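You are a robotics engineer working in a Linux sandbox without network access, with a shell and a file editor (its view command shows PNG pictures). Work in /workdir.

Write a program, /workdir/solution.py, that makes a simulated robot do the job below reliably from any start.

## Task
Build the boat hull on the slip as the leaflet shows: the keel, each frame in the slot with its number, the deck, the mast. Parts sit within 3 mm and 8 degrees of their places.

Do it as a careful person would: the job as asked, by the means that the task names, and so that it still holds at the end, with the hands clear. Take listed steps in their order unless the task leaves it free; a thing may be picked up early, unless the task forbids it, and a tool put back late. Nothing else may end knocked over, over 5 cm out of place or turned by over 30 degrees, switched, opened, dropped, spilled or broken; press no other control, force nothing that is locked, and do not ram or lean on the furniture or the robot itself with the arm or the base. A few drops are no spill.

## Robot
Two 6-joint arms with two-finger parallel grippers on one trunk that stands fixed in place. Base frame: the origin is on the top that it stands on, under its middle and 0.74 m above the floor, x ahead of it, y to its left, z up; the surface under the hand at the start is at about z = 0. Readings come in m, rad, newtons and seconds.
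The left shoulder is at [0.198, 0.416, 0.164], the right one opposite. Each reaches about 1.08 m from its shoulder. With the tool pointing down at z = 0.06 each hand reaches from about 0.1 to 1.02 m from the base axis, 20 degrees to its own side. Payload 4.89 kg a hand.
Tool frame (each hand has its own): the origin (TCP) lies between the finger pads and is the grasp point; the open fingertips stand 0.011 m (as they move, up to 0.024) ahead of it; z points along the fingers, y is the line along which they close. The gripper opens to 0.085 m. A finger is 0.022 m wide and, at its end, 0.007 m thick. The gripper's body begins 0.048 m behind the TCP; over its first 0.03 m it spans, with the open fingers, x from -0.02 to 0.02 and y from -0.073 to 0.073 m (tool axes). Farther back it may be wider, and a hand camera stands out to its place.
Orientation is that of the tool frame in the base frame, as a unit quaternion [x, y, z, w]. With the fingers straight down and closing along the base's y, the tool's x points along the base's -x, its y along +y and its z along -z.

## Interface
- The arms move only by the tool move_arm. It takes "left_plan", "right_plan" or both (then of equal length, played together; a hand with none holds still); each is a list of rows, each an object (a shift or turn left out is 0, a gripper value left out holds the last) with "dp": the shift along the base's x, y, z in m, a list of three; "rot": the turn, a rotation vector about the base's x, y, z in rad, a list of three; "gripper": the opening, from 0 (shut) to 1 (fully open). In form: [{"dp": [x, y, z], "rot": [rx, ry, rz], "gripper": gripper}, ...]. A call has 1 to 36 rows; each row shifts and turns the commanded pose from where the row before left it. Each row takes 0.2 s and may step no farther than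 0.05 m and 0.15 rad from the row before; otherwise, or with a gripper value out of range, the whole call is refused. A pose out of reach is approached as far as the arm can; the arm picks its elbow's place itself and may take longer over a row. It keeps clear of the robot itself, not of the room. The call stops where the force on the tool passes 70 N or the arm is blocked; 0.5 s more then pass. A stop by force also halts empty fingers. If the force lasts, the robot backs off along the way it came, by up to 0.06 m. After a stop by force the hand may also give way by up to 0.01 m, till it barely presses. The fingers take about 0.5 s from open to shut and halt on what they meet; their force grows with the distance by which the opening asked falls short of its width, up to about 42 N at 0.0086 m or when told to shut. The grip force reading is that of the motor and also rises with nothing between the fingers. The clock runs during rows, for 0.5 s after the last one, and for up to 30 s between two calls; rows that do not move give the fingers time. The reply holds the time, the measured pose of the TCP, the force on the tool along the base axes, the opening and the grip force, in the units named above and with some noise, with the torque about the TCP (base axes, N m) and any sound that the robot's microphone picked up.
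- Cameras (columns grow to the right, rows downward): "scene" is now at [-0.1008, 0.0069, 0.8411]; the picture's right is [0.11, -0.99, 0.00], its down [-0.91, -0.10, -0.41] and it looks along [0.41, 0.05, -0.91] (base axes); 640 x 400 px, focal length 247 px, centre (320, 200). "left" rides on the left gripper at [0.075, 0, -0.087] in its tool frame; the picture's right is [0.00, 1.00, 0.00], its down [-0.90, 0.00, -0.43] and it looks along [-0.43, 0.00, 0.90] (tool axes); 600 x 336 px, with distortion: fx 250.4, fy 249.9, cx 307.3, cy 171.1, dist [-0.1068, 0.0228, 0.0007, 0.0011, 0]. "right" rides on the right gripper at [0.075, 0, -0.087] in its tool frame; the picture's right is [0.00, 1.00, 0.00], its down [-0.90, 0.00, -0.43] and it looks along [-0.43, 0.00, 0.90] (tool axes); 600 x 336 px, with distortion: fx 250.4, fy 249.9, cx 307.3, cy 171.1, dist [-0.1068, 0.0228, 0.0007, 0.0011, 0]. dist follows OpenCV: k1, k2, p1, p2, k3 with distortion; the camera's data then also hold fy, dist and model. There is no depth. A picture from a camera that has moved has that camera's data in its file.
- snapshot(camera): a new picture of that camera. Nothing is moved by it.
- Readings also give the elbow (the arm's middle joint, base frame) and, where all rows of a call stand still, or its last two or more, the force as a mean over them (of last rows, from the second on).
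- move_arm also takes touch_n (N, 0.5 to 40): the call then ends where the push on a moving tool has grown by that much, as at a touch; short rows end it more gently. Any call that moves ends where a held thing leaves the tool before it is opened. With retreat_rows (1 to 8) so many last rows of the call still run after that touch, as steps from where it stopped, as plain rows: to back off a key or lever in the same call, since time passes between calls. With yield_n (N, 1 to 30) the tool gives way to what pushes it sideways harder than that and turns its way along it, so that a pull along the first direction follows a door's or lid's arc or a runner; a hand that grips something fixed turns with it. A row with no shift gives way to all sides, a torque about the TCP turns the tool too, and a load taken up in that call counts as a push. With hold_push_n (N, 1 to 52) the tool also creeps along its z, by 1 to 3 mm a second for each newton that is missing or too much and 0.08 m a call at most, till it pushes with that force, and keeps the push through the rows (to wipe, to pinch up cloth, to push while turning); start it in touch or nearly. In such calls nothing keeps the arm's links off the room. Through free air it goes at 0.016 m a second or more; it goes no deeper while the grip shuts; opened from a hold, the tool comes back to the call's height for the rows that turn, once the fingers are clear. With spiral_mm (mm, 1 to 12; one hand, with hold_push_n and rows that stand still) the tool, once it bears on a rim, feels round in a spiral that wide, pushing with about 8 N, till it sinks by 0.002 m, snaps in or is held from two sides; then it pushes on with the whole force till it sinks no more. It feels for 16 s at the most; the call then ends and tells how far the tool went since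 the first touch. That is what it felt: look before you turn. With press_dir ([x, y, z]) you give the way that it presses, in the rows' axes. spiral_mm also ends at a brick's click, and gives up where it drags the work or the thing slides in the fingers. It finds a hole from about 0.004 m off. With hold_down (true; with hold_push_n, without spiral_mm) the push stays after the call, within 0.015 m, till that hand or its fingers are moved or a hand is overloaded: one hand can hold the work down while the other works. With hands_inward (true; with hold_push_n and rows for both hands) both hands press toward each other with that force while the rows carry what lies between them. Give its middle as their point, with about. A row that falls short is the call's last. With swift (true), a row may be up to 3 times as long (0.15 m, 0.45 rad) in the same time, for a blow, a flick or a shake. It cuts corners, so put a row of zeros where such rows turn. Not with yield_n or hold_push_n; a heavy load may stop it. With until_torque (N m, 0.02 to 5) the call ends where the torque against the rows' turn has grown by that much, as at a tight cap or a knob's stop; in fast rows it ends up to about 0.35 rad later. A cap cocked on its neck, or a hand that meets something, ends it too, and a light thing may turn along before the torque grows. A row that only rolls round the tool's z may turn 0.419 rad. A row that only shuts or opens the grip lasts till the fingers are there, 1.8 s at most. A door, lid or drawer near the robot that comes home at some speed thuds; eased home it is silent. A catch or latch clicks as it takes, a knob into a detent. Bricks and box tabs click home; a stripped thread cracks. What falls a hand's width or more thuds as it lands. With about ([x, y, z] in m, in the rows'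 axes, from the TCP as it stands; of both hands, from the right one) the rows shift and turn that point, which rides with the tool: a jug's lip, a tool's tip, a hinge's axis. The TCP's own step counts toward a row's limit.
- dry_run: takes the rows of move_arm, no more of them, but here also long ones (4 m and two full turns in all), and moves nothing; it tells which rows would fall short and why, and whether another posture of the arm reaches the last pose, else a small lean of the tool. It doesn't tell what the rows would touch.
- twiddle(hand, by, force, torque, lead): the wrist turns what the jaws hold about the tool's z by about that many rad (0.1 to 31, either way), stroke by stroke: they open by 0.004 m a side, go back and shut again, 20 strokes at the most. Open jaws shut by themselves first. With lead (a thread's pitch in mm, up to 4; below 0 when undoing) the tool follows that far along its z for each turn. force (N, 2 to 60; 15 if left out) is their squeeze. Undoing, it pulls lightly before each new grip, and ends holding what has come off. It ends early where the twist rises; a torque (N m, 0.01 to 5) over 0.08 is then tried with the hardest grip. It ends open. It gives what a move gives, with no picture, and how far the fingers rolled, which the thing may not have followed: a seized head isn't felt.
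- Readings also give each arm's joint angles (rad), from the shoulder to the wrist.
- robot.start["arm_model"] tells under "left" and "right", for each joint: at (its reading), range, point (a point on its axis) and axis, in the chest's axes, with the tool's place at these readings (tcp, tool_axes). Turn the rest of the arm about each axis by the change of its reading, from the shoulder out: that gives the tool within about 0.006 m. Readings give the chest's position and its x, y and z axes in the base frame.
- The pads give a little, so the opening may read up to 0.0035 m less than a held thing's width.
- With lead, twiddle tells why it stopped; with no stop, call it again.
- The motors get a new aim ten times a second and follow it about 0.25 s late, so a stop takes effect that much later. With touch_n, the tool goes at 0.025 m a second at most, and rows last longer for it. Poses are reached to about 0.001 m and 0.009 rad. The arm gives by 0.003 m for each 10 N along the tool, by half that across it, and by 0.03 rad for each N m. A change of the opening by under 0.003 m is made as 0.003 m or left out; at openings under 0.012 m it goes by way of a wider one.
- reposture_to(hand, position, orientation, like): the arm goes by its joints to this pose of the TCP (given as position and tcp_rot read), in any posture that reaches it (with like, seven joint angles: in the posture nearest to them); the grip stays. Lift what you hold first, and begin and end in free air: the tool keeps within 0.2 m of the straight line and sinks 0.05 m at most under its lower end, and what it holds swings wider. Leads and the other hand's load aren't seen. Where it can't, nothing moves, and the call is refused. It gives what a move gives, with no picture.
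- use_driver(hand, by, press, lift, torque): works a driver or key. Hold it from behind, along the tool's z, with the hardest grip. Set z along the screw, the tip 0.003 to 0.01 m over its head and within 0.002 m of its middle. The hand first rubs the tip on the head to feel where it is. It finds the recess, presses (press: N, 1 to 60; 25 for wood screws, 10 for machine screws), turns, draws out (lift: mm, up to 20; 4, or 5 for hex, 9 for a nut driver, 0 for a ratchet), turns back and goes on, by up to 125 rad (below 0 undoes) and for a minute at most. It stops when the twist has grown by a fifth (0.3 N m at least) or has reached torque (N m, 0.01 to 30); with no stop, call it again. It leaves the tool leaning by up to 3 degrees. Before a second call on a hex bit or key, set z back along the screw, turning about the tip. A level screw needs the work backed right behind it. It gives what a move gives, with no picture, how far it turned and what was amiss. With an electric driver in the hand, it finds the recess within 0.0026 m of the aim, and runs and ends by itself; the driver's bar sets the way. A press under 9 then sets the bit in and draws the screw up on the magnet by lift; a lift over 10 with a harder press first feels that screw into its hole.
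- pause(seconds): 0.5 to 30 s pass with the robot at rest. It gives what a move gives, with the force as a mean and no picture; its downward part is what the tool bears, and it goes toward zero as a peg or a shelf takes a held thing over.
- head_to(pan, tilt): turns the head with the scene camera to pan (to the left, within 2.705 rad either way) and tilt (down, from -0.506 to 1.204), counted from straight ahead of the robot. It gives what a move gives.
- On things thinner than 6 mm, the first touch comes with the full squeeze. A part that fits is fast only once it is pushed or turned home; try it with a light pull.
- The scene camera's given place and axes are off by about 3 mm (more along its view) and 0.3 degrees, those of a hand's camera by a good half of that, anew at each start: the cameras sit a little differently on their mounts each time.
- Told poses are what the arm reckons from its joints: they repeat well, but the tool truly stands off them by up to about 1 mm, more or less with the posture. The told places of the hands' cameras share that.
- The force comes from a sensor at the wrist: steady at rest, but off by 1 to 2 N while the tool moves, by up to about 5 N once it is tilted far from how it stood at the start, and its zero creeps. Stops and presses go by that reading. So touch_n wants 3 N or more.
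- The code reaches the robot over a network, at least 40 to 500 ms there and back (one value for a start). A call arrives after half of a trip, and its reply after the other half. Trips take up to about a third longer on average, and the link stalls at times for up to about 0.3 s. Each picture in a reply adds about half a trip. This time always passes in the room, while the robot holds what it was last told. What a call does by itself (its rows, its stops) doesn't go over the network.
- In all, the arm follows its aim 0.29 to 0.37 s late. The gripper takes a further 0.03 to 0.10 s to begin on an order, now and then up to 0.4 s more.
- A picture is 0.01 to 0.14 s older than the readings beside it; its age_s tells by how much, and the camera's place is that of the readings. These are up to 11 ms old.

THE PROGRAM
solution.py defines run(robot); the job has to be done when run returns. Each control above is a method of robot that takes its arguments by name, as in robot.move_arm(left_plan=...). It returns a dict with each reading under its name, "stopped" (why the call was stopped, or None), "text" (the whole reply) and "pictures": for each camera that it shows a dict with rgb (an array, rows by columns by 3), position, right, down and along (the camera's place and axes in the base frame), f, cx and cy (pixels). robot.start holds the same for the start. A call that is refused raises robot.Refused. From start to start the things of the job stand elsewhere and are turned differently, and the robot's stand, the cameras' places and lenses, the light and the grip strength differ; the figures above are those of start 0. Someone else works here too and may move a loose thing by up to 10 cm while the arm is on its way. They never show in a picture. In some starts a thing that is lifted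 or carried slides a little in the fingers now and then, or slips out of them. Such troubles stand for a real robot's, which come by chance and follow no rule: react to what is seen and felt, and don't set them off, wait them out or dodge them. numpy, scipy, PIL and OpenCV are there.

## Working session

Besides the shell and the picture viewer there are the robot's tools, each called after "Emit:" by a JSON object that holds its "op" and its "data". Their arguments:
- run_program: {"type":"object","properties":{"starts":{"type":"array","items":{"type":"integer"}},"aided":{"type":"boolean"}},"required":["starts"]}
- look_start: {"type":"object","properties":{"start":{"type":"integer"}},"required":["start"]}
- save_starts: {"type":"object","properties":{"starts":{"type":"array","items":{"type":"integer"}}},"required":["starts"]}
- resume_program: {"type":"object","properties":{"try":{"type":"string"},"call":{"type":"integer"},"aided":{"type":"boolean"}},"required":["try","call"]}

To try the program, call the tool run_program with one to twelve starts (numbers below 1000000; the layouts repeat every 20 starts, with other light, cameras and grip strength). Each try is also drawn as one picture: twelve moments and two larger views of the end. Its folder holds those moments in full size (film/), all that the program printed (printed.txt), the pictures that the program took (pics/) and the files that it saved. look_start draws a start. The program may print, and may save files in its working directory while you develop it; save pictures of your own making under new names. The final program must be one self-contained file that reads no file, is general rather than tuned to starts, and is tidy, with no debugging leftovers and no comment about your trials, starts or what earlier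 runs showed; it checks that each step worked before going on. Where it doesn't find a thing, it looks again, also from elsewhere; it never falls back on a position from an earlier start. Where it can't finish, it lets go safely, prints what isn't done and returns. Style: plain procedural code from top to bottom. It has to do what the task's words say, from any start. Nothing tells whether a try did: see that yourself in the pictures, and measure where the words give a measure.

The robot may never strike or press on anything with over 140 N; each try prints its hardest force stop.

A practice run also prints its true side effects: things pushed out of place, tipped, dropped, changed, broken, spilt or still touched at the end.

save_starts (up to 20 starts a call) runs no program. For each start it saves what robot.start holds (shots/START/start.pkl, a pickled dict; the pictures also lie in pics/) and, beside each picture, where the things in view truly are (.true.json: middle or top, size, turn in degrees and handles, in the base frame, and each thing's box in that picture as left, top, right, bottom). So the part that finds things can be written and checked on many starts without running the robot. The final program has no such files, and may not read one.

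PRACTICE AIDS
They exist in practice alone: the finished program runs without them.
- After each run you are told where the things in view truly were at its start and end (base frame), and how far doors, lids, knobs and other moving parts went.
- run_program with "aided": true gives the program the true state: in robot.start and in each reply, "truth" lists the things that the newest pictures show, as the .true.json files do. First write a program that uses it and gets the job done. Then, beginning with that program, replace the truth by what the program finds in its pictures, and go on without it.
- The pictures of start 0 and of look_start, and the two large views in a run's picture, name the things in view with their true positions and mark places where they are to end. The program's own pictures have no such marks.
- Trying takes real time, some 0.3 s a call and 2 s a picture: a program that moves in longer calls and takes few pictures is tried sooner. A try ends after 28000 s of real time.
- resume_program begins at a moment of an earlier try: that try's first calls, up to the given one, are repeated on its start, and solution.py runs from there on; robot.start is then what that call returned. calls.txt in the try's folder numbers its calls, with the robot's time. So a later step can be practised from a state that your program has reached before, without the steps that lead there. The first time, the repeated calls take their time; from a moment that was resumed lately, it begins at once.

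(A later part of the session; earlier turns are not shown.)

```bash
cd /workdir && wc -l src/*.py && cat src/a_shapes.py src/b_vision.py
```

```text
  231 src/a_shapes.py
  375 src/b_vision.py
  299 src/c_motion.py
  207 src/d_grips.py
  609 src/e_job.py
 1721 total
"""Builds the boat hull on its slip: the keel, the five frames, the deck and the mast.

Every thing is found by fitting a model of its shape to the hand cameras' pictures. One hand carries a part while
the other watches, so that the part is measured against its seat just before it goes in, and again afterwards.
"""
import itertools

import cv2
import numpy as np
from scipy.spatial import cKDTree
from scipy.spatial.transform import Rotation

MM = 0.001
DEG = np.pi / 180
HANDS = ("left", "right")
OTHER = {"left": "right", "right": "left"}
SIDE = {"left": 1, "right": -1}
UP = np.array([0.0, 0.0, 1.0])
RANDOM = np.random.default_rng(0)
inv = np.linalg.inv


# ---------------------------------------------------------------- poses (4 x 4 matrices)

def rigid(rotation, position):
    matrix = np.eye(4)
    matrix[:3, :3] = rotation
    matrix[:3, 3] = position
    return matrix


def pose(x=0.0, y=0.0, z=0.0, yaw=0.0, pitch=0.0, roll=0.0):
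    return rigid(Rotation.from_euler("ZYX", [yaw, pitch, roll]).as_matrix(), [x, y, z])


def twist(step):
    """The pose that a shift and a rotation vector make."""
    return rigid(Rotation.from_rotvec(step[3:]).as_matrix(), step[:3])


def untwist(matrix):
    return np.r_[matrix[:3, 3], Rotation.from_matrix(matrix[:3, :3]).as_rotvec()]


def shifted(matrix, shift):
    return rigid(matrix[:3, :3], matrix[:3, 3] + shift)


def apply(matrix, points):
    return np.asarray(points) @ matrix[:3, :3].T + matrix[:3, 3]


def unit(vectors):
    return vectors / (np.linalg.norm(vectors, axis=-1, keepdims=True) + 1e-12)


def dot(a, b):
    return (a * b).sum(-1)


# ---------------------------------------------------------------- shapes (measures in mm)

def loft(base, top, wood=True):
    """A solid between two polygons with equally many corners."""
    base, top = np.array(base, float) * MM, np.array(top, float) * MM
    if np.cross(base, np.roll(base, -1, 0)).sum(0) @ (top - base).mean(0) < 0:
        base, top = base[::-1], top[::-1]
    return [(base, top, wood)]


def prism(outline, axis, low, high, wood=True):
    outline = np.array(outline, float)
    return loft(np.insert(outline, axis, low, 1), np.insert(outline, axis, high, 1), wood)


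def rectangle(x0, x1, y0, y1, z):
    return [(x0, y0, z), (x1, y0, z), (x1, y1, z), (x0, y1, z)]


def block(x0, x1, y0, y1, z0, z1, wood=True):
    return loft(rectangle(x0, x1, y0, y1, z0), rectangle(x0, x1, y0, y1, z1), wood)


def ring(radius, z, x=0.0):
    return [(x + radius * np.cos(a), radius * np.sin(a), z) for a in np.arange(12) * np.pi / 6]


def mirrored(half):
    return half + [(-x, z) for x, z in half[::-1]]


def mesh(solids):
    """The faces of these solids, and their edges, each with the two faces that meet there."""
    faces, edges, meeting, solid_of, wood_of = [], [], [], [], []
    for number, (base, top, wood) in enumerate(solids):
        count, first = len(base), len(faces)
        faces += [base[::-1], top]
        for i in range(count):
            j, side = (i + 1) % count, first + 2 + i
            faces.append(np.array([base[i], base[j], top[j], top[i]]))
            edges += [(base[i], base[j]), (top[j], top[i]), (base[j], top[j])]
            meeting += [(side, first), (side, first + 1), (side, first + 2 + j)]
        solid_of += [number] * (count + 2)
        wood_of += [wood] * (count + 2)
    normals = unit(np.array([np.cross(face - face[0], np.roll(face, -1, 0) - face[0]).sum(0) for face in faces]))
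    return {"faces": faces, "normal": normals, "corner": np.array([face[0] for face in faces]),
            "edges": np.array(edges), "meeting": np.array(meeting), "solid": np.array(solid_of),
            "wood": np.array(wood_of)}


def make_shape(solids, halo, spacing=5 * MM):
    """A mesh with a cloud of points on its surface, and a halo of points that lie just outside its outline."""
    shape = mesh(solids)
    cloud = [np.linspace(a, b, 2 + int(np.linalg.norm(b - a) / spacing))[:-1] for a, b in shape["edges"]]
    for face, normal in zip(shape["faces"], shape["normal"]):
        u = unit(face[1] - face[0])
        plane = np.array([u, np.cross(normal, u)])
        flat = ((face - face[0]) @ plane.T).astype(np.float32)
        spans = [np.arange(low + spacing / 2, high, spacing) for low, high in zip(flat.min(0), flat.max(0))]
        inside = [p for p in itertools.product(*spans) if cv2.pointPolygonTest(flat, tuple(map(float, p)), False) > 0]
        cloud.append(face[0] + np.reshape(inside, (-1, 2)) @ plane)
    cloud = np.vstack(cloud)
    shape["cloud"] = cloud[np.unique(np.round(cloud / (0.6 * spacing)), axis=0, return_index=True)[1]]
    shape["middle"] = (cloud.min(0) + cloud.max(0)) / 2
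    halo = np.array(halo, float) * MM
    shape["halo"] = np.vstack([np.linspace(a, b, 2 + int(np.linalg.norm(b - a) / spacing))
                               for a, b in zip(halo, np.roll(halo, -1, 0))])
    return shape


SLOT_X = (79, 35, -9, -53, -97)
FRAME_WIDTH = (52, 80, 100, 90, 66)
FRAMES = tuple("frame %d" % number for number in range(1, 6))
PARTS = ("keel",) + FRAMES + ("deck", "mast")
TAB_X = (-135, 121)
MAST_X = 13
RACK_PITCH = 46


def keel_shape():
    outline = [(-145, 0), (-145, 76), (-125, 76), (-121, 56)]
    for x in SLOT_X[::-1]:
        outline += [(x - 4.75, 56), (x - 3.3, 54), (x - 3.3, 36), (x + 3.3, 36), (x + 3.3, 54), (x + 4.75, 56)]
    outline += [(103, 56), (107, 76), (145, 76), (135.5, 50.6), (120.7, 27.2), (100.4, 9), (75, 0.4), (60, 0)]
    solids = prism(outline, 1, -3, 3) + block(MAST_X - 10, MAST_X + 10, -10, 10, 28.5, 56)
    for x in TAB_X:
        solids += block(x - 6, x + 6, -3, 3, 76, 81)
        solids += loft(rectangle(x - 6, x + 6, -3, 3, 81), rectangle(x - 3.6, x + 3.6, -1.3, 1.3, 85))
    halo = [(-152, -7), (-152, 90), (-118, 90), (-114, 64), (96, 64), (100, 90), (154, 90), (130, 20), (80, -7)]
    return make_shape(solids, np.insert(halo, 1, 0, 1))


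def frame_shape(width):
    heights = (60, 47, 34, 23, 14, 7, 2.5, 0.6, 0)
    shares = (1, 0.983, 0.947, 0.885, 0.81, 0.71, 0.6, 0.47, 0.25)
    half = [(share * width / 2, z) for share, z in zip(shares, heights)] + [(4.75, 0), (3.3, 2), (3.3, 20)]
    halo = mirrored([(width / 2 + 5, 66), (width / 2 + 4, 30), (0.35 * width + 4, -5)])
    return make_shape(prism(mirrored(half), 1, -3, 3), np.insert(halo, 1, 0, 1), 4 * MM)


def deck_shape():
    half = list(zip((-149, -125, -100, -75, -55, -35, -15, 5, 25, 50, 80, 110, 143, 149),
                    (22, 29, 36.2, 42.45, 46.65, 49.8, 51.2, 49.6, 45.7, 38.6, 28.7, 17.8, 5.3, 2.7)))
    outline = half + [(x, -y) for x, y in half[::-1]]
    solids = prism(outline, 2, 0, 4) + block(-71, -1.6, -17.3, 17.3, 4, 22, False) + block(-74, 1, -20, 20, 22, 25)
    halo = [(1.05 * x, y + 7 * np.sign(y), 2) for x, y in outline]
    return make_shape(solids, halo)


def mast_shape():
    steps = [ring(radius, z) for radius, z in ((5, 0), (5, 92), (3.7, 173), (4.5, 178), (2.4, 182))]
    solids = [solid for low, high in zip(steps, steps[1:]) for solid in loft(low, high)]
    halo = [(0, -11, -8), (0, 11, -8), (0, 11, 190), (0, -11, 190)]
    return make_shape(solids, halo, 4 * MM)


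def slip_shape():
    solids = block(-155, 155, -45, 45, 0, 12, False)
    for side in (-1, 1):
        rail = [(3.15, 12), (18.15, 12), (18.15, 25), (5.2, 25), (3.15, 21.8)]
        solids += prism([(side * y, z) for y, z in rail], 0, -127.7, 79)
    solids += prism([(-152.8, 12), (-140.4, 12), (-140.4, 42.7), (-143.6, 50), (-152.8, 50)], 1, -15, 15)
    solids += prism([(108, 12), (135, 12), (135, 37.2), (125.5, 37.2), (108, 21)], 1, -15, 15)
    return make_shape(solids, rectangle(-165, 165, -55, 55, 0))


def rack_shape():
    solids = block(-65, 65, -120, 120, 0, 8, False)
    for y in RACK_PITCH * np.arange(-2, 3):
        solids += block(-30, 30, y + 3.5, y + 9.6, 8, 32) + block(-30, 30, y - 9.6, y - 3.5, 8, 32)
    return make_shape(solids, rectangle(-75, 75, -130, 130, 0))


def board_shape():
    solids = block(-150, 150, -95, 95, 0, 8, False) + block(-139, -113, -93, -67, 8, 34)
    for x in (-90, 53):
        solids += block(x - 15, x + 15, 69.3, 77.5, 8, 23.7) + block(x - 15, x + 15, 54.5, 62.7, 8, 23.7)
    return make_shape(solids, rectangle(-160, 160, -105, 105, 0), 6 * MM)


SHAPE = {"keel": keel_shape(), "deck": deck_shape(), "mast": mast_shape(), "slip": slip_shape(),
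         "rack": rack_shape(), "board": board_shape()}
SHAPE.update({name: frame_shape(width) for name, width in zip(FRAMES, FRAME_WIDTH)})

# Where the holders of the board and of the rack are, and where each part belongs on the thing that takes it.
HOLDER = {"keel": pose(1 * MM, 66 * MM, 8 * MM), "mast": pose(-126 * MM, -80 * MM, 8 * MM)}
HOLDER.update({name: pose(0, RACK_PITCH * MM * (i - 2), 8 * MM) for i, name in enumerate(FRAMES)})
SEAT = {"keel": ("slip", pose(6 * MM, 0, 12 * MM)), "deck": ("keel", pose(0, 0, 76 * MM)),
        "mast": ("deck", pose(MAST_X * MM, 0, -44 * MM))}
SEAT.update({name: ("keel", pose(x * MM, 0, 16 * MM, np.pi / 2)) for name, x in zip(FRAMES, SLOT_X)})

FULL_GAP = 0.085


def tip_reach(gap):
    """How far the fingertips stand ahead of the TCP at this opening."""
    return np.interp(gap, [0, 0.021, 0.0425, 0.059, 0.0725, 0.085], [0.024, 0.024, 0.022, 0.0192, 0.0155, 0.0107])


def hand_boxes(gap):
    """The hand as boxes in the tool frame: both pads first, then fingers, knuckles, body and camera."""
    g, tip = gap / 2 / MM, tip_reach(gap) / MM
    boxes = []
    for half_width, inner, outer, back, front in ((11, g, g + 7, tip - 38, tip), (11, g + 7, g + 13, tip - 40, tip - 6),
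                                                  (19.5, g + 2, g + 31, tip - 60, tip - 39)):
        boxes += [(-half_width, half_width, inner, outer, back, front),
                  (-half_width, half_width, -outer, -inner, back, front)]
    wide = max(64, g + 32)
    boxes += [(-19.5, 19.5, -wide, wide, -95, min(tip - 60, -45)), (-40, 40, -42, 42, -200, -95),
              (-56, 93, -20, 20, -128, -82)]
    return np.array(boxes, float)


# ---------------------------------------------------------------- pictures

WHERE = {}  # each thing's pose, as far as it is known; a held part has its pose in ARM instead
LOST = {}  # where a part was last known to be, when it is no longer there
ROOM = {"sides": (-0.65, 0.65), "y": np.array([0.0]), "far": np.array([0.8])}  # the free bench, till it is measured
MOUNT = {hand: np.eye(4) for hand in HANDS}  # how each hand's camera truly sits against its told place
TINT = {}  # each camera's colour of the bench
FINE = 2  # models are drawn this many times finer than the pictures


def develop(picture, camera, hands):
    """A picture without distortion, with maps of how surely each pixel shows wood, and the bench."""
    rgb = picture["rgb"].astype(np.float32)
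    rows, columns = rgb.shape[:2]
    lens = np.array([[picture["f"], 0, picture["cx"]], [0, picture.get("fy", picture["f"]), picture["cy"]], [0, 0, 1]])
    size = (columns + 60, rows + 24)
    plain = np.array([[picture["f"], 0, size[0] / 2], [0, picture["f"], size[1] / 2], [0, 0, 1]])
    x, y = cv2.initUndistortRectifyMap(lens, np.array(picture.get("dist", [0.0] * 5)), None, plain, size, cv2.CV_32FC1)
    rgb = np.clip(cv2.remap(rgb, x, y, cv2.INTER_CUBIC, borderMode=cv2.BORDER_REPLICATE), 0, 255)
    tone = np.log(cv2.GaussianBlur(rgb, (0, 0), 0.7) + 6)
    colour = np.dstack([tone[..., 0] - tone[..., 1], tone[..., 1] - tone[..., 2], tone[..., 1]])
    green = colour[colour[..., 0] - 0.35 * colour[..., 1] < -0.2]
    if len(green) > 3000:
        TINT[camera] = np.median(green[green[:, 2] >= np.percentile(green[:, 2], 70)], axis=0)
    red, yellow, bright = np.moveaxis(colour - TINT.get(camera, (-0.23, 0.19, 4.8)), 2, 0)
    bench = 0.5 - 0.5 * np.tanh((red - 0.3 * yellow - 0.14) / 0.06)
    glare = np.clip((rgb[..., 0] - 225) / 25, 0, 1)
    wood = 0.5 + 0.5 * np.tanh((red + 0.5 * yellow + 0.04 * np.minimum(bright, 0) + 0.16 * glare - 0.3) / 0.08)
    axes = Rotation.from_matrix(np.array([picture["right"], picture["down"], picture["along"]]).T).as_matrix()
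    return {"camera": camera, "told": rigid(axes, picture["position"]), "f": picture["f"], "centre": plain[:2, 2],
            "rgb": rgb, "wood": (wood * (1 - bench)).astype(np.float32), "bench": bench.astype(np.float32),
            "valid": (x > 1) & (x < columns - 2) & (y > 1) & (y < rows - 2), "hands": hands, "nudge": np.eye(4),
            "nearest": 0.02}


def eye(view):
    return view["told"] @ MOUNT.get(view["camera"], np.eye(4)) @ view["nudge"]


def pixels(view, points):
    """Where points, given in the camera's frame, show in the picture."""
    return view["f"] * points[..., :2] / np.maximum(points[..., 2:], 1e-3) + view["centre"]


def read(image, places, scale=1):
    """The image's values at these places of the picture; beyond it, those at its border."""
    at = ((places + 0.5) * scale).astype(int)
    return image[np.clip(at[..., 1], 0, image.shape[0] - 1), np.clip(at[..., 0], 0, image.shape[1] - 1)]


def draw(view, world):
    """What the camera would see of the world and the hands: depth and face at each pixel, and each face's data."""
    meshes = [(name, SHAPE[name], place) for name, place in world.items()]
    for hand, (tool, gap) in view["hands"].items():
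        boxes = hand_boxes(gap)[:7 if hand == view["camera"] else None] + 0.7 * np.array([-1, 1] * 3)
        meshes.append((hand, mesh([solid for box in boxes for solid in block(*box, wood=False)]), tool))
    height, width = FINE * np.array(view["valid"].shape)
    depth, label = np.full((height, width), 9, np.float32), np.zeros((height, width), np.int32)
    across = (((np.arange(width) + 0.5) / FINE - 0.5 - view["centre"][0]) / view["f"]).astype(np.float32)
    down = (((np.arange(height) + 0.5) / FINE - 0.5 - view["centre"][1]) / view["f"]).astype(np.float32)
    first, normals, levels, solids, wood = {}, [np.zeros((1, 3))], [[9]], [[-1]], [[False]]
    for name, shape, place in meshes:
        relative = inv(eye(view)) @ place
        first[name] = sum(map(len, solids))
        normals.append(shape["normal"] @ relative[:3, :3].T)
        solids.append(shape["solid"] + first[name])
        wood.append(shape["wood"])
        levels.append(dot(normals[-1], apply(relative, shape["corner"])))
        for face in np.nonzero(levels[-1] < 0)[0]:
            corners = apply(relative, shape["faces"][face])
            outline = (pixels(view, corners) + 0.5) * FINE - 0.5
            x0, y0 = np.maximum(outline.min(0), 0).astype(int)
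            x1, y1 = np.minimum(outline.max(0) + 2, (width, height)).astype(int)
            if x0 >= x1 or y0 >= y1 or corners[:, 2].min() < 0.005:
                continue
            covered = np.zeros((y1 - y0, x1 - x0), np.uint8)
            cv2.fillPoly(covered, [np.round((outline - (x0, y0)) * 16).astype(np.int32)], 1, shift=4)
< truncated lines 318-362 >
...ach):
    """The contrast across each edge at offsets up to reach, and how well each offset would suit the model."""
    offsets = np.arange(-reach - 3, reach + 3.1, STEP)
    colour, wood = 0, 0
    for aside in (-1, 0, 1):
        xy = (at[:, None] + offsets[:, None] * out[:, None] + aside * out[:, None, ::-1] * (1, -1)).astype(np.float32)
        colour = colour + cv2.remap(view["rgb"], xy, None, cv2.INTER_CUBIC, borderMode=cv2.BORDER_REPLICATE) / 3
        wood = wood + cv2.remap(view["wood"], xy, None, cv2.INTER_LINEAR, borderMode=cv2.BORDER_REPLICATE) / 3
    slope = np.linalg.norm(colour[:, 8:-4] - colour[:, 4:-8], axis=2)
    contrast = slope / (np.linalg.norm(colour[:, 6:-6], axis=2) + 60)
    strength = contrast ** 2 / (contrast ** 2 + 0.09 ** 2)
    fall = (wood[:, :-12] + wood[:, 2:-10] - wood[:, 12:] - wood[:, 10:-2]) / 2
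    return slope, strength, np.where(border[:, None], 0.6 * strength + 0.7 * fall, strength)


def leverage(view, points, out):
    """How many pixels each edge point moves across its edge for each metre that it moves along the camera's axes."""
    return view["f"] / points[:, 2:] * np.c_[out, -dot(out, points[:, :2]) / points[:, 2]]


def coarse_step(marks, bodies, done, spreads):
    """The change of all unknowns that suits the edges best: many guesses are each drawn to the edges near them."""
    jacobian, suits = (np.vstack([mark[part] for mark in marks]) for part in (1, 4))
    owner = np.concatenate([np.full(len(mark[4]), [mark[0] in body[0] for body in bodies].index(True)) for mark in marks])
    some = np.concatenate([RANDOM.permutation(np.nonzero(owner == index)[0])[:450] for index in set(owner)])
    jacobian, suits, spread = jacobian[some].reshape(len(some), -1), suits[some], spreads.ravel()
    middle, rows = suits.shape[1] // 2, np.arange(len(some))
    offsets, lure = STEP * np.arange(-middle, middle + 1), np.maximum(suits, 0) ** 3
    stiffness = 0.5 / spread ** 2
    width = 1 / np.sqrt(1 / spread ** 2 + (jacobian ** 2).sum(0) / (jacobian != 0).sum(0).clip(1) / (0.5 * offsets[-1]) ** 2)
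    steps = RANDOM.normal(size=(240, len(spread))) * spread * np.linspace(0, 1.2, 240)[:, None]
    for shrink in (1, 1, 0.8, 0.6, 0.4, 0):
        for blur in (1.2 + 0.12 * offsets[-1] * shrink, 1.5, 1.0):
            mass, moment = (cv2.GaussianBlur(table, (2 * middle + 1, 1), blur / STEP, borderType=cv2.BORDER_CONSTANT)
                            for table in (lure, lure * offsets))
            pull = np.pad(moment - mass * offsets, ((0, 0), (1, 1)))
            give = inv(jacobian.T @ (0.5 * mass.max(1)[:, None] * jacobian) + np.diag(stiffness))
            for _ in range(3):
                columns = np.clip(np.round(steps @ jacobian.T / STEP).astype(int) + middle + 1, 0, 2 * middle + 2)
                steps += (pull[rows, columns] @ jacobian - 0.2 * stiffness * (steps + done.ravel())) @ give
        columns = np.clip(np.round(steps @ jacobian.T / STEP).astype(int) + middle + 1, 0, 2 * middle + 2)
        gains = np.pad(suits, ((0, 0), (1, 1)), constant_values=0.1)[rows, columns].sum(1)
        best = steps[np.argsort(0.8 * (((steps + done.ravel()) / spread) ** 2).sum(1) - gains)[:12]]
        stirred = np.repeat(RANDOM.uniform(size=(84, len(spreads))) < 0.5, 6, 1)
        steps = np.vstack([best, np.repeat(best, 7, 0) + stirred * RANDOM.normal(size=stirred.shape) * width * shrink])
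    return best[0].reshape(done.shape)


def nearest_peak(slope, strength):
    """The offset of the strongest edge near the middle of each row, and how far to trust it."""
    middle, rows = slope.shape[1] // 2, np.arange(len(slope))
    peaks = (slope[:, 1:-1] >= slope[:, :-2]) & (slope[:, 1:-1] > slope[:, 2:])
    near = np.exp(-2 * (np.arange(1 - middle, middle) / middle) ** 2)
    column = (peaks * np.sqrt(slope[:, 1:-1]) * near).argmax(1) + 1
    before, top, after = (slope[rows, column + shift] for shift in (-1, 0, 1))
    fraction = np.clip(0.5 * (before - after) / np.minimum(before - 2 * top + after, -1e-6), -0.5, 0.5)
    return (column - middle + fraction) * STEP, peaks.any(1) * strength[rows, column]


def spread_of(shift, turn):
    """How unsure a pose is: mm along and degrees about each of its axes."""
    return np.r_[np.ones(3) * shift * MM, np.ones(3) * turn * DEG]


NUDGE = spread_of(1, 0.15)  # how far a camera may be from its told place, in any one posture of the arm


def edge_marks(views, world, bodies, pivots, reach):
    """For each thing in each view: its name, how its edge points move with every unknown, and the contrast there."""
    marks = []
    for number, view in enumerate(views):
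        drawing = draw(view, world)
        for name in dict.fromkeys(name for body in bodies for name in body[0]):
            points, out, border = visible_edges(view, drawing, name, world[name])
            if len(points):
                pull = leverage(view, points, out)
                jacobian = np.zeros((len(points), len(bodies) + len(views) + 2, 6))
                for index, pivot in enumerate(pivots):
                    to_pivot = inv(pivot) @ eye(view)
                    push = pull @ to_pivot[:3, :3].T * (name in bodies[index][0])
                    jacobian[:, index] = np.c_[push, np.cross(apply(to_pivot, points), push)]
                jacobian[:, len(bodies) + number] = -np.c_[pull, np.cross(points, pull)]
                jacobian[:, HANDS.index(view["camera"]) - 2] = jacobian[:, len(bodies) + number]
                marks.append((name, jacobian, *across_edges(view, pixels(view, points), out, border, reach)))
    return marks


def fine_step(marks, done, spreads, reach):
    """The small change of all unknowns together that puts the edge points on the nearest edges."""
    jacobian, slope, strength = (np.vstack([mark[part] for mark in marks]) for part in (1, 2, 3))
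    jacobian = jacobian.reshape(len(jacobian), -1)
    offsets, trust = nearest_peak(slope, strength)
    step, stiffness = np.zeros(done.size), spreads.ravel() ** -2
    for _ in range(6):
        weights = trust / (1 + ((offsets - jacobian @ step) / (0.4 * reach)) ** 2) ** 2
        step = np.linalg.solve(jacobian.T @ (jacobian * weights[:, None]) + np.diag(stiffness),
                               jacobian.T @ (weights * offsets) - stiffness * done.ravel())
    return step.reshape(done.shape)


def fit(views, world, bodies, sweeps=(14, 6), calibrate=False):
    """Moves each body, a tuple (names, pivot, spread), till its edges lie on the pictures' edges.

    A body whose things are also in an earlier one is the play that they have on it. Each camera may be off a little.
    Returns the new world, and for each name how well it fits (about 1 at best) and on how many points.
    """
    views, start, world = [dict(view) for view in views], world, dict(world)
    loose = spread_of((1.7, 1.7, 2.5), 0.2) if calibrate else spread_of(0.01, 0.001)
    spreads = np.array([body[2] for body in bodies] + [NUDGE] * len(views) + [loose] * 2)
    done, mounts = np.zeros_like(spreads), dict(MOUNT)
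    for reach in sweeps + (3, 2.5, 2, 1):
        pivots = [body[1] @ twist(step) for body, step in zip(bodies, done)]
        marks = edge_marks(views, world, bodies, pivots, reach)
        if reach == 1 or not marks:
            break
        done += coarse_step(marks, bodies, done, spreads) if reach in sweeps else fine_step(marks, done, spreads, reach)
        world = dict(start)
        for (names, pivot, _), step in reversed(list(zip(bodies, done))):
            world.update({name: pivot @ twist(step) @ inv(pivot) @ world[name] for name in names})
        for view, step in zip(views, done[len(bodies):]):
            view["nudge"] = twist(step)
        if calibrate:
            MOUNT.update({hand: mounts[hand] @ twist(step) for hand, step in zip(HANDS, done[-2:])})
    quality = {}
    for name in {name for body in bodies for name in body[0]}:
        suits = np.concatenate([[]] + [mark[4][:, 1:-1].max(1) for mark in marks if mark[0] == name])
        quality[name] = (suits.sum() / (len(suits) + 10), len(suits))
    return world, quality


# ---------------------------------------------------------------- searching the pictures for a thing

def over_free_bench(view):
    """Which pixels look toward the free part of the bench."""
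    rows, columns = np.indices(view["valid"].shape)
    rays = np.dstack([columns - view["centre"][0], rows - view["centre"][1], np.full(rows.shape, view["f"])])
    rays, origin = rays @ eye(view)[:3, :3].T, eye(view)[:3, 3]
    x, y, _ = np.moveaxis(origin + rays * origin[2] / np.maximum(-rays[..., 2:], 1e-6), 2, 0)
    return (x < np.interp(y, ROOM["y"], ROOM["far"]) + 0.025) & (y > ROOM["sides"][0]) & (y < ROOM["sides"][1])


def evidence(view, world):
    """Maps that speak for (+1) or against (-1) wood that no known thing accounts for, and the bare bench."""
    drawing = draw(view, world)
    faces = drawing["face"][::FINE, ::FINE]
    widen = np.ones((5, 5), np.uint8)
    known = (cv2.dilate(drawing["wood"][faces].astype(np.uint8), widen) > 0) | ~over_free_bench(view)
    hand = faces >= min(drawing["first"][hand] for hand in view["hands"])
    seen = view["valid"] & ~hand
    seen[[0, -1]] = seen[:, [0, -1]] = False
    wood = np.where(known, np.minimum(2 * view["wood"] - 1, 0), 2 * view["wood"] - 1)
    return np.dstack([wood, 2 * view["bench"] - 1]) * seen[..., None].astype(np.float32)


def probes(names, places):
    """Points that tell whether these things are there, and what each adds for wood and for bench."""
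    first = SHAPE[names[0]]
    cloud = np.vstack([apply(place, SHAPE[name]["cloud"]) for name, place in zip(names, places)])
    if names[0] in PARTS:
        groups = [(cloud, 110, (1, 0)), (first["halo"], 60, (-0.6, 0))]
    else:
        top = first["faces"][1][0, 2]
        plate, above = cloud[np.abs(cloud[:, 2] - top) < 1e-4], cloud[cloud[:, 2] > top + 6 * MM]
        plate = plate[cKDTree(above[:, :2]).query(plate[:, :2])[0] > 10 * MM]
        groups = [(above, 70, (0.5, 0)), (plate, 70, (-0.15, -0.45)), (first["halo"], 50, (0, 0.5))]
    points = np.vstack([group[RANDOM.choice(len(group), count)] for group, count, _ in groups])
    return points, np.vstack([np.tile(weights, (count, 1)) / count for _, count, weights in groups])


def support(views, maps, poses, points, weights):
    """How well the maps bear out the probe points, for each of many poses."""
    points = np.c_[points, np.ones(len(points))].astype(np.float32)
    total = np.zeros(len(poses))
    for view, image in zip(views, maps):
        relative = (inv(eye(view)) @ poses)[:, :3].astype(np.float32)
        for begin in range(0, len(poses), 2000):
            seen = (relative[begin:begin + 2000].reshape(-1, 4) @ points.T).reshape(-1, 3, len(points))
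            scale = np.float32(view["f"]) / np.maximum(seen[:, 2], np.float32(0.01))
            x, y = (seen[:, axis] * scale + np.float32(view["centre"][axis]) for axis in (0, 1))
            values = cv2.remap(image, np.clip(x, -9, 999), np.clip(y, -9, 999), cv2.INTER_LINEAR)
            total[begin:begin + 2000] += values.reshape(len(values), -1) @ weights.ravel().astype(np.float32)
    return total


def many_poses(rotations, positions):
    poses = np.tile(np.eye(4), (len(positions), 1, 1))
    poses[:, :3, :3], poses[:, :3, 3] = rotations, positions
    return poses


def above_bench(name, poses):
    """The poses, raised where they would have the thing reach into the bench."""
    lowest = (poses[:, 2, :3] @ SHAPE[name]["edges"][:, 0].T).min(1) + poses[:, 2, 3]
    poses[:, 2, 3] -= np.minimum(lowest, 0)
    return poses


def seeds(name, views, maps, zone, standing, count=12000):
    """Random poses of the thing where the maps leave room for it; standing is its height if it stands upright."""
    spots = RANDOM.uniform((*zone[0], 0), (*zone[1], 0.2 if standing is None else 0.03), (120000, 3))
    spots[:, 2] *= RANDOM.uniform(size=len(spots))
    merit = support(views, maps, many_poses(np.eye(3), spots), np.zeros((1, 3)), np.array([[1, -0.5 * (name not in PARTS)]]))
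    spots = spots[RANDOM.choice(np.argsort(-merit)[:400 if standing is None else 8000], count)]
    yaws = Rotation.from_rotvec(np.outer(RANDOM.uniform(-np.pi, np.pi, count), UP))
    cloud = SHAPE[name]["cloud"]
    if standing is not None:
        spots -= yaws.apply(0.5 * cloud[RANDOM.choice(len(cloud), count)])
        spots[:, 2] = standing
        return many_poses(yaws.as_matrix(), spots)
    rolls = RANDOM.choice([0, 0, 0, 0, 2] if name == "deck" else [0, 1, 1, -1, -1], count) * np.pi / 2
    tilts = RANDOM.normal(size=(count, 3)) * RANDOM.choice([0.03, 0.1, 0.3, 0.8], (count, 1))
    turns = yaws * Rotation.from_rotvec(tilts) * Rotation.from_rotvec(np.outer(rolls, (1, 0, 0)))
    return above_bench(name, many_poses(turns.as_matrix(), spots - turns.apply(cloud[RANDOM.choice(len(cloud), count)])))


def search(names, places, views, world, zone, standing=None):
    """The likeliest few poses of a thing (the first of names; the others ride on it at places) within the zone."""
    name = names[0]
    maps = [evidence(view, world) for view in views]
    points, weights = probes(names, places)
    middle = SHAPE[name]["middle"]
    free = np.ones(6) if standing is None else np.array([1, 1, 0, 0, 0, 1])
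    poses = seeds(name, views, maps, zone, standing)
    scores = support(views, maps, poses, points, weights)
    for round_, shrink in enumerate(np.geomspace(1, 0.1, 24)):
        kept = np.argsort(-scores)[:max(40, 300 - 25 * round_)]
        poses, scores = np.repeat(poses[kept], 12, 0), np.repeat(scores[kept], 12)
        steps = RANDOM.normal(size=(len(poses), 6)) * free * shrink * ([0.015] * 3 + [0.25] * 3)
        steps *= (RANDOM.uniform(size=steps.shape) < 0.6) * (np.arange(len(poses)) % 12 > 0)[:, None]
        turned = Rotation.from_rotvec(steps[:, 3:]).as_matrix() @ poses[:, :3, :3]
        poses = many_poses(turned, poses[:, :3, 3] + (poses[:, :3, :3] - turned) @ middle + steps[:, :3])
        scores = support(views, maps, above_bench(name, poses), points, weights)
        winners = scores.reshape(-1, 12).argmax(1) + np.arange(0, len(poses), 12)
        poses, scores = poses[winners], scores[winners]
    found = []
    for index in np.argsort(-scores):
        if scores[index] > 0.6 * scores.max() and all(misfit(name, poses[index], other) > 0.012 for other in found):
            found.append(poses[index])
    return found[:6]


def likenesses(name):
    """The turns after which the thing looks and serves the same."""
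    count = 12 if name == "mast" else 2 if name in FRAMES + ("rack",) else 1
    return [pose(yaw=2 * np.pi * i / count) for i in range(count)]


def misfit(name, one, other):
    """The farthest that a corner of the thing lies from where it would in the other pose."""
    corners = SHAPE[name]["edges"][:, 0]
    return min(np.linalg.norm(apply(one @ turn, corners) - apply(other, corners), axis=1).max()
               for turn in likenesses(name))
```

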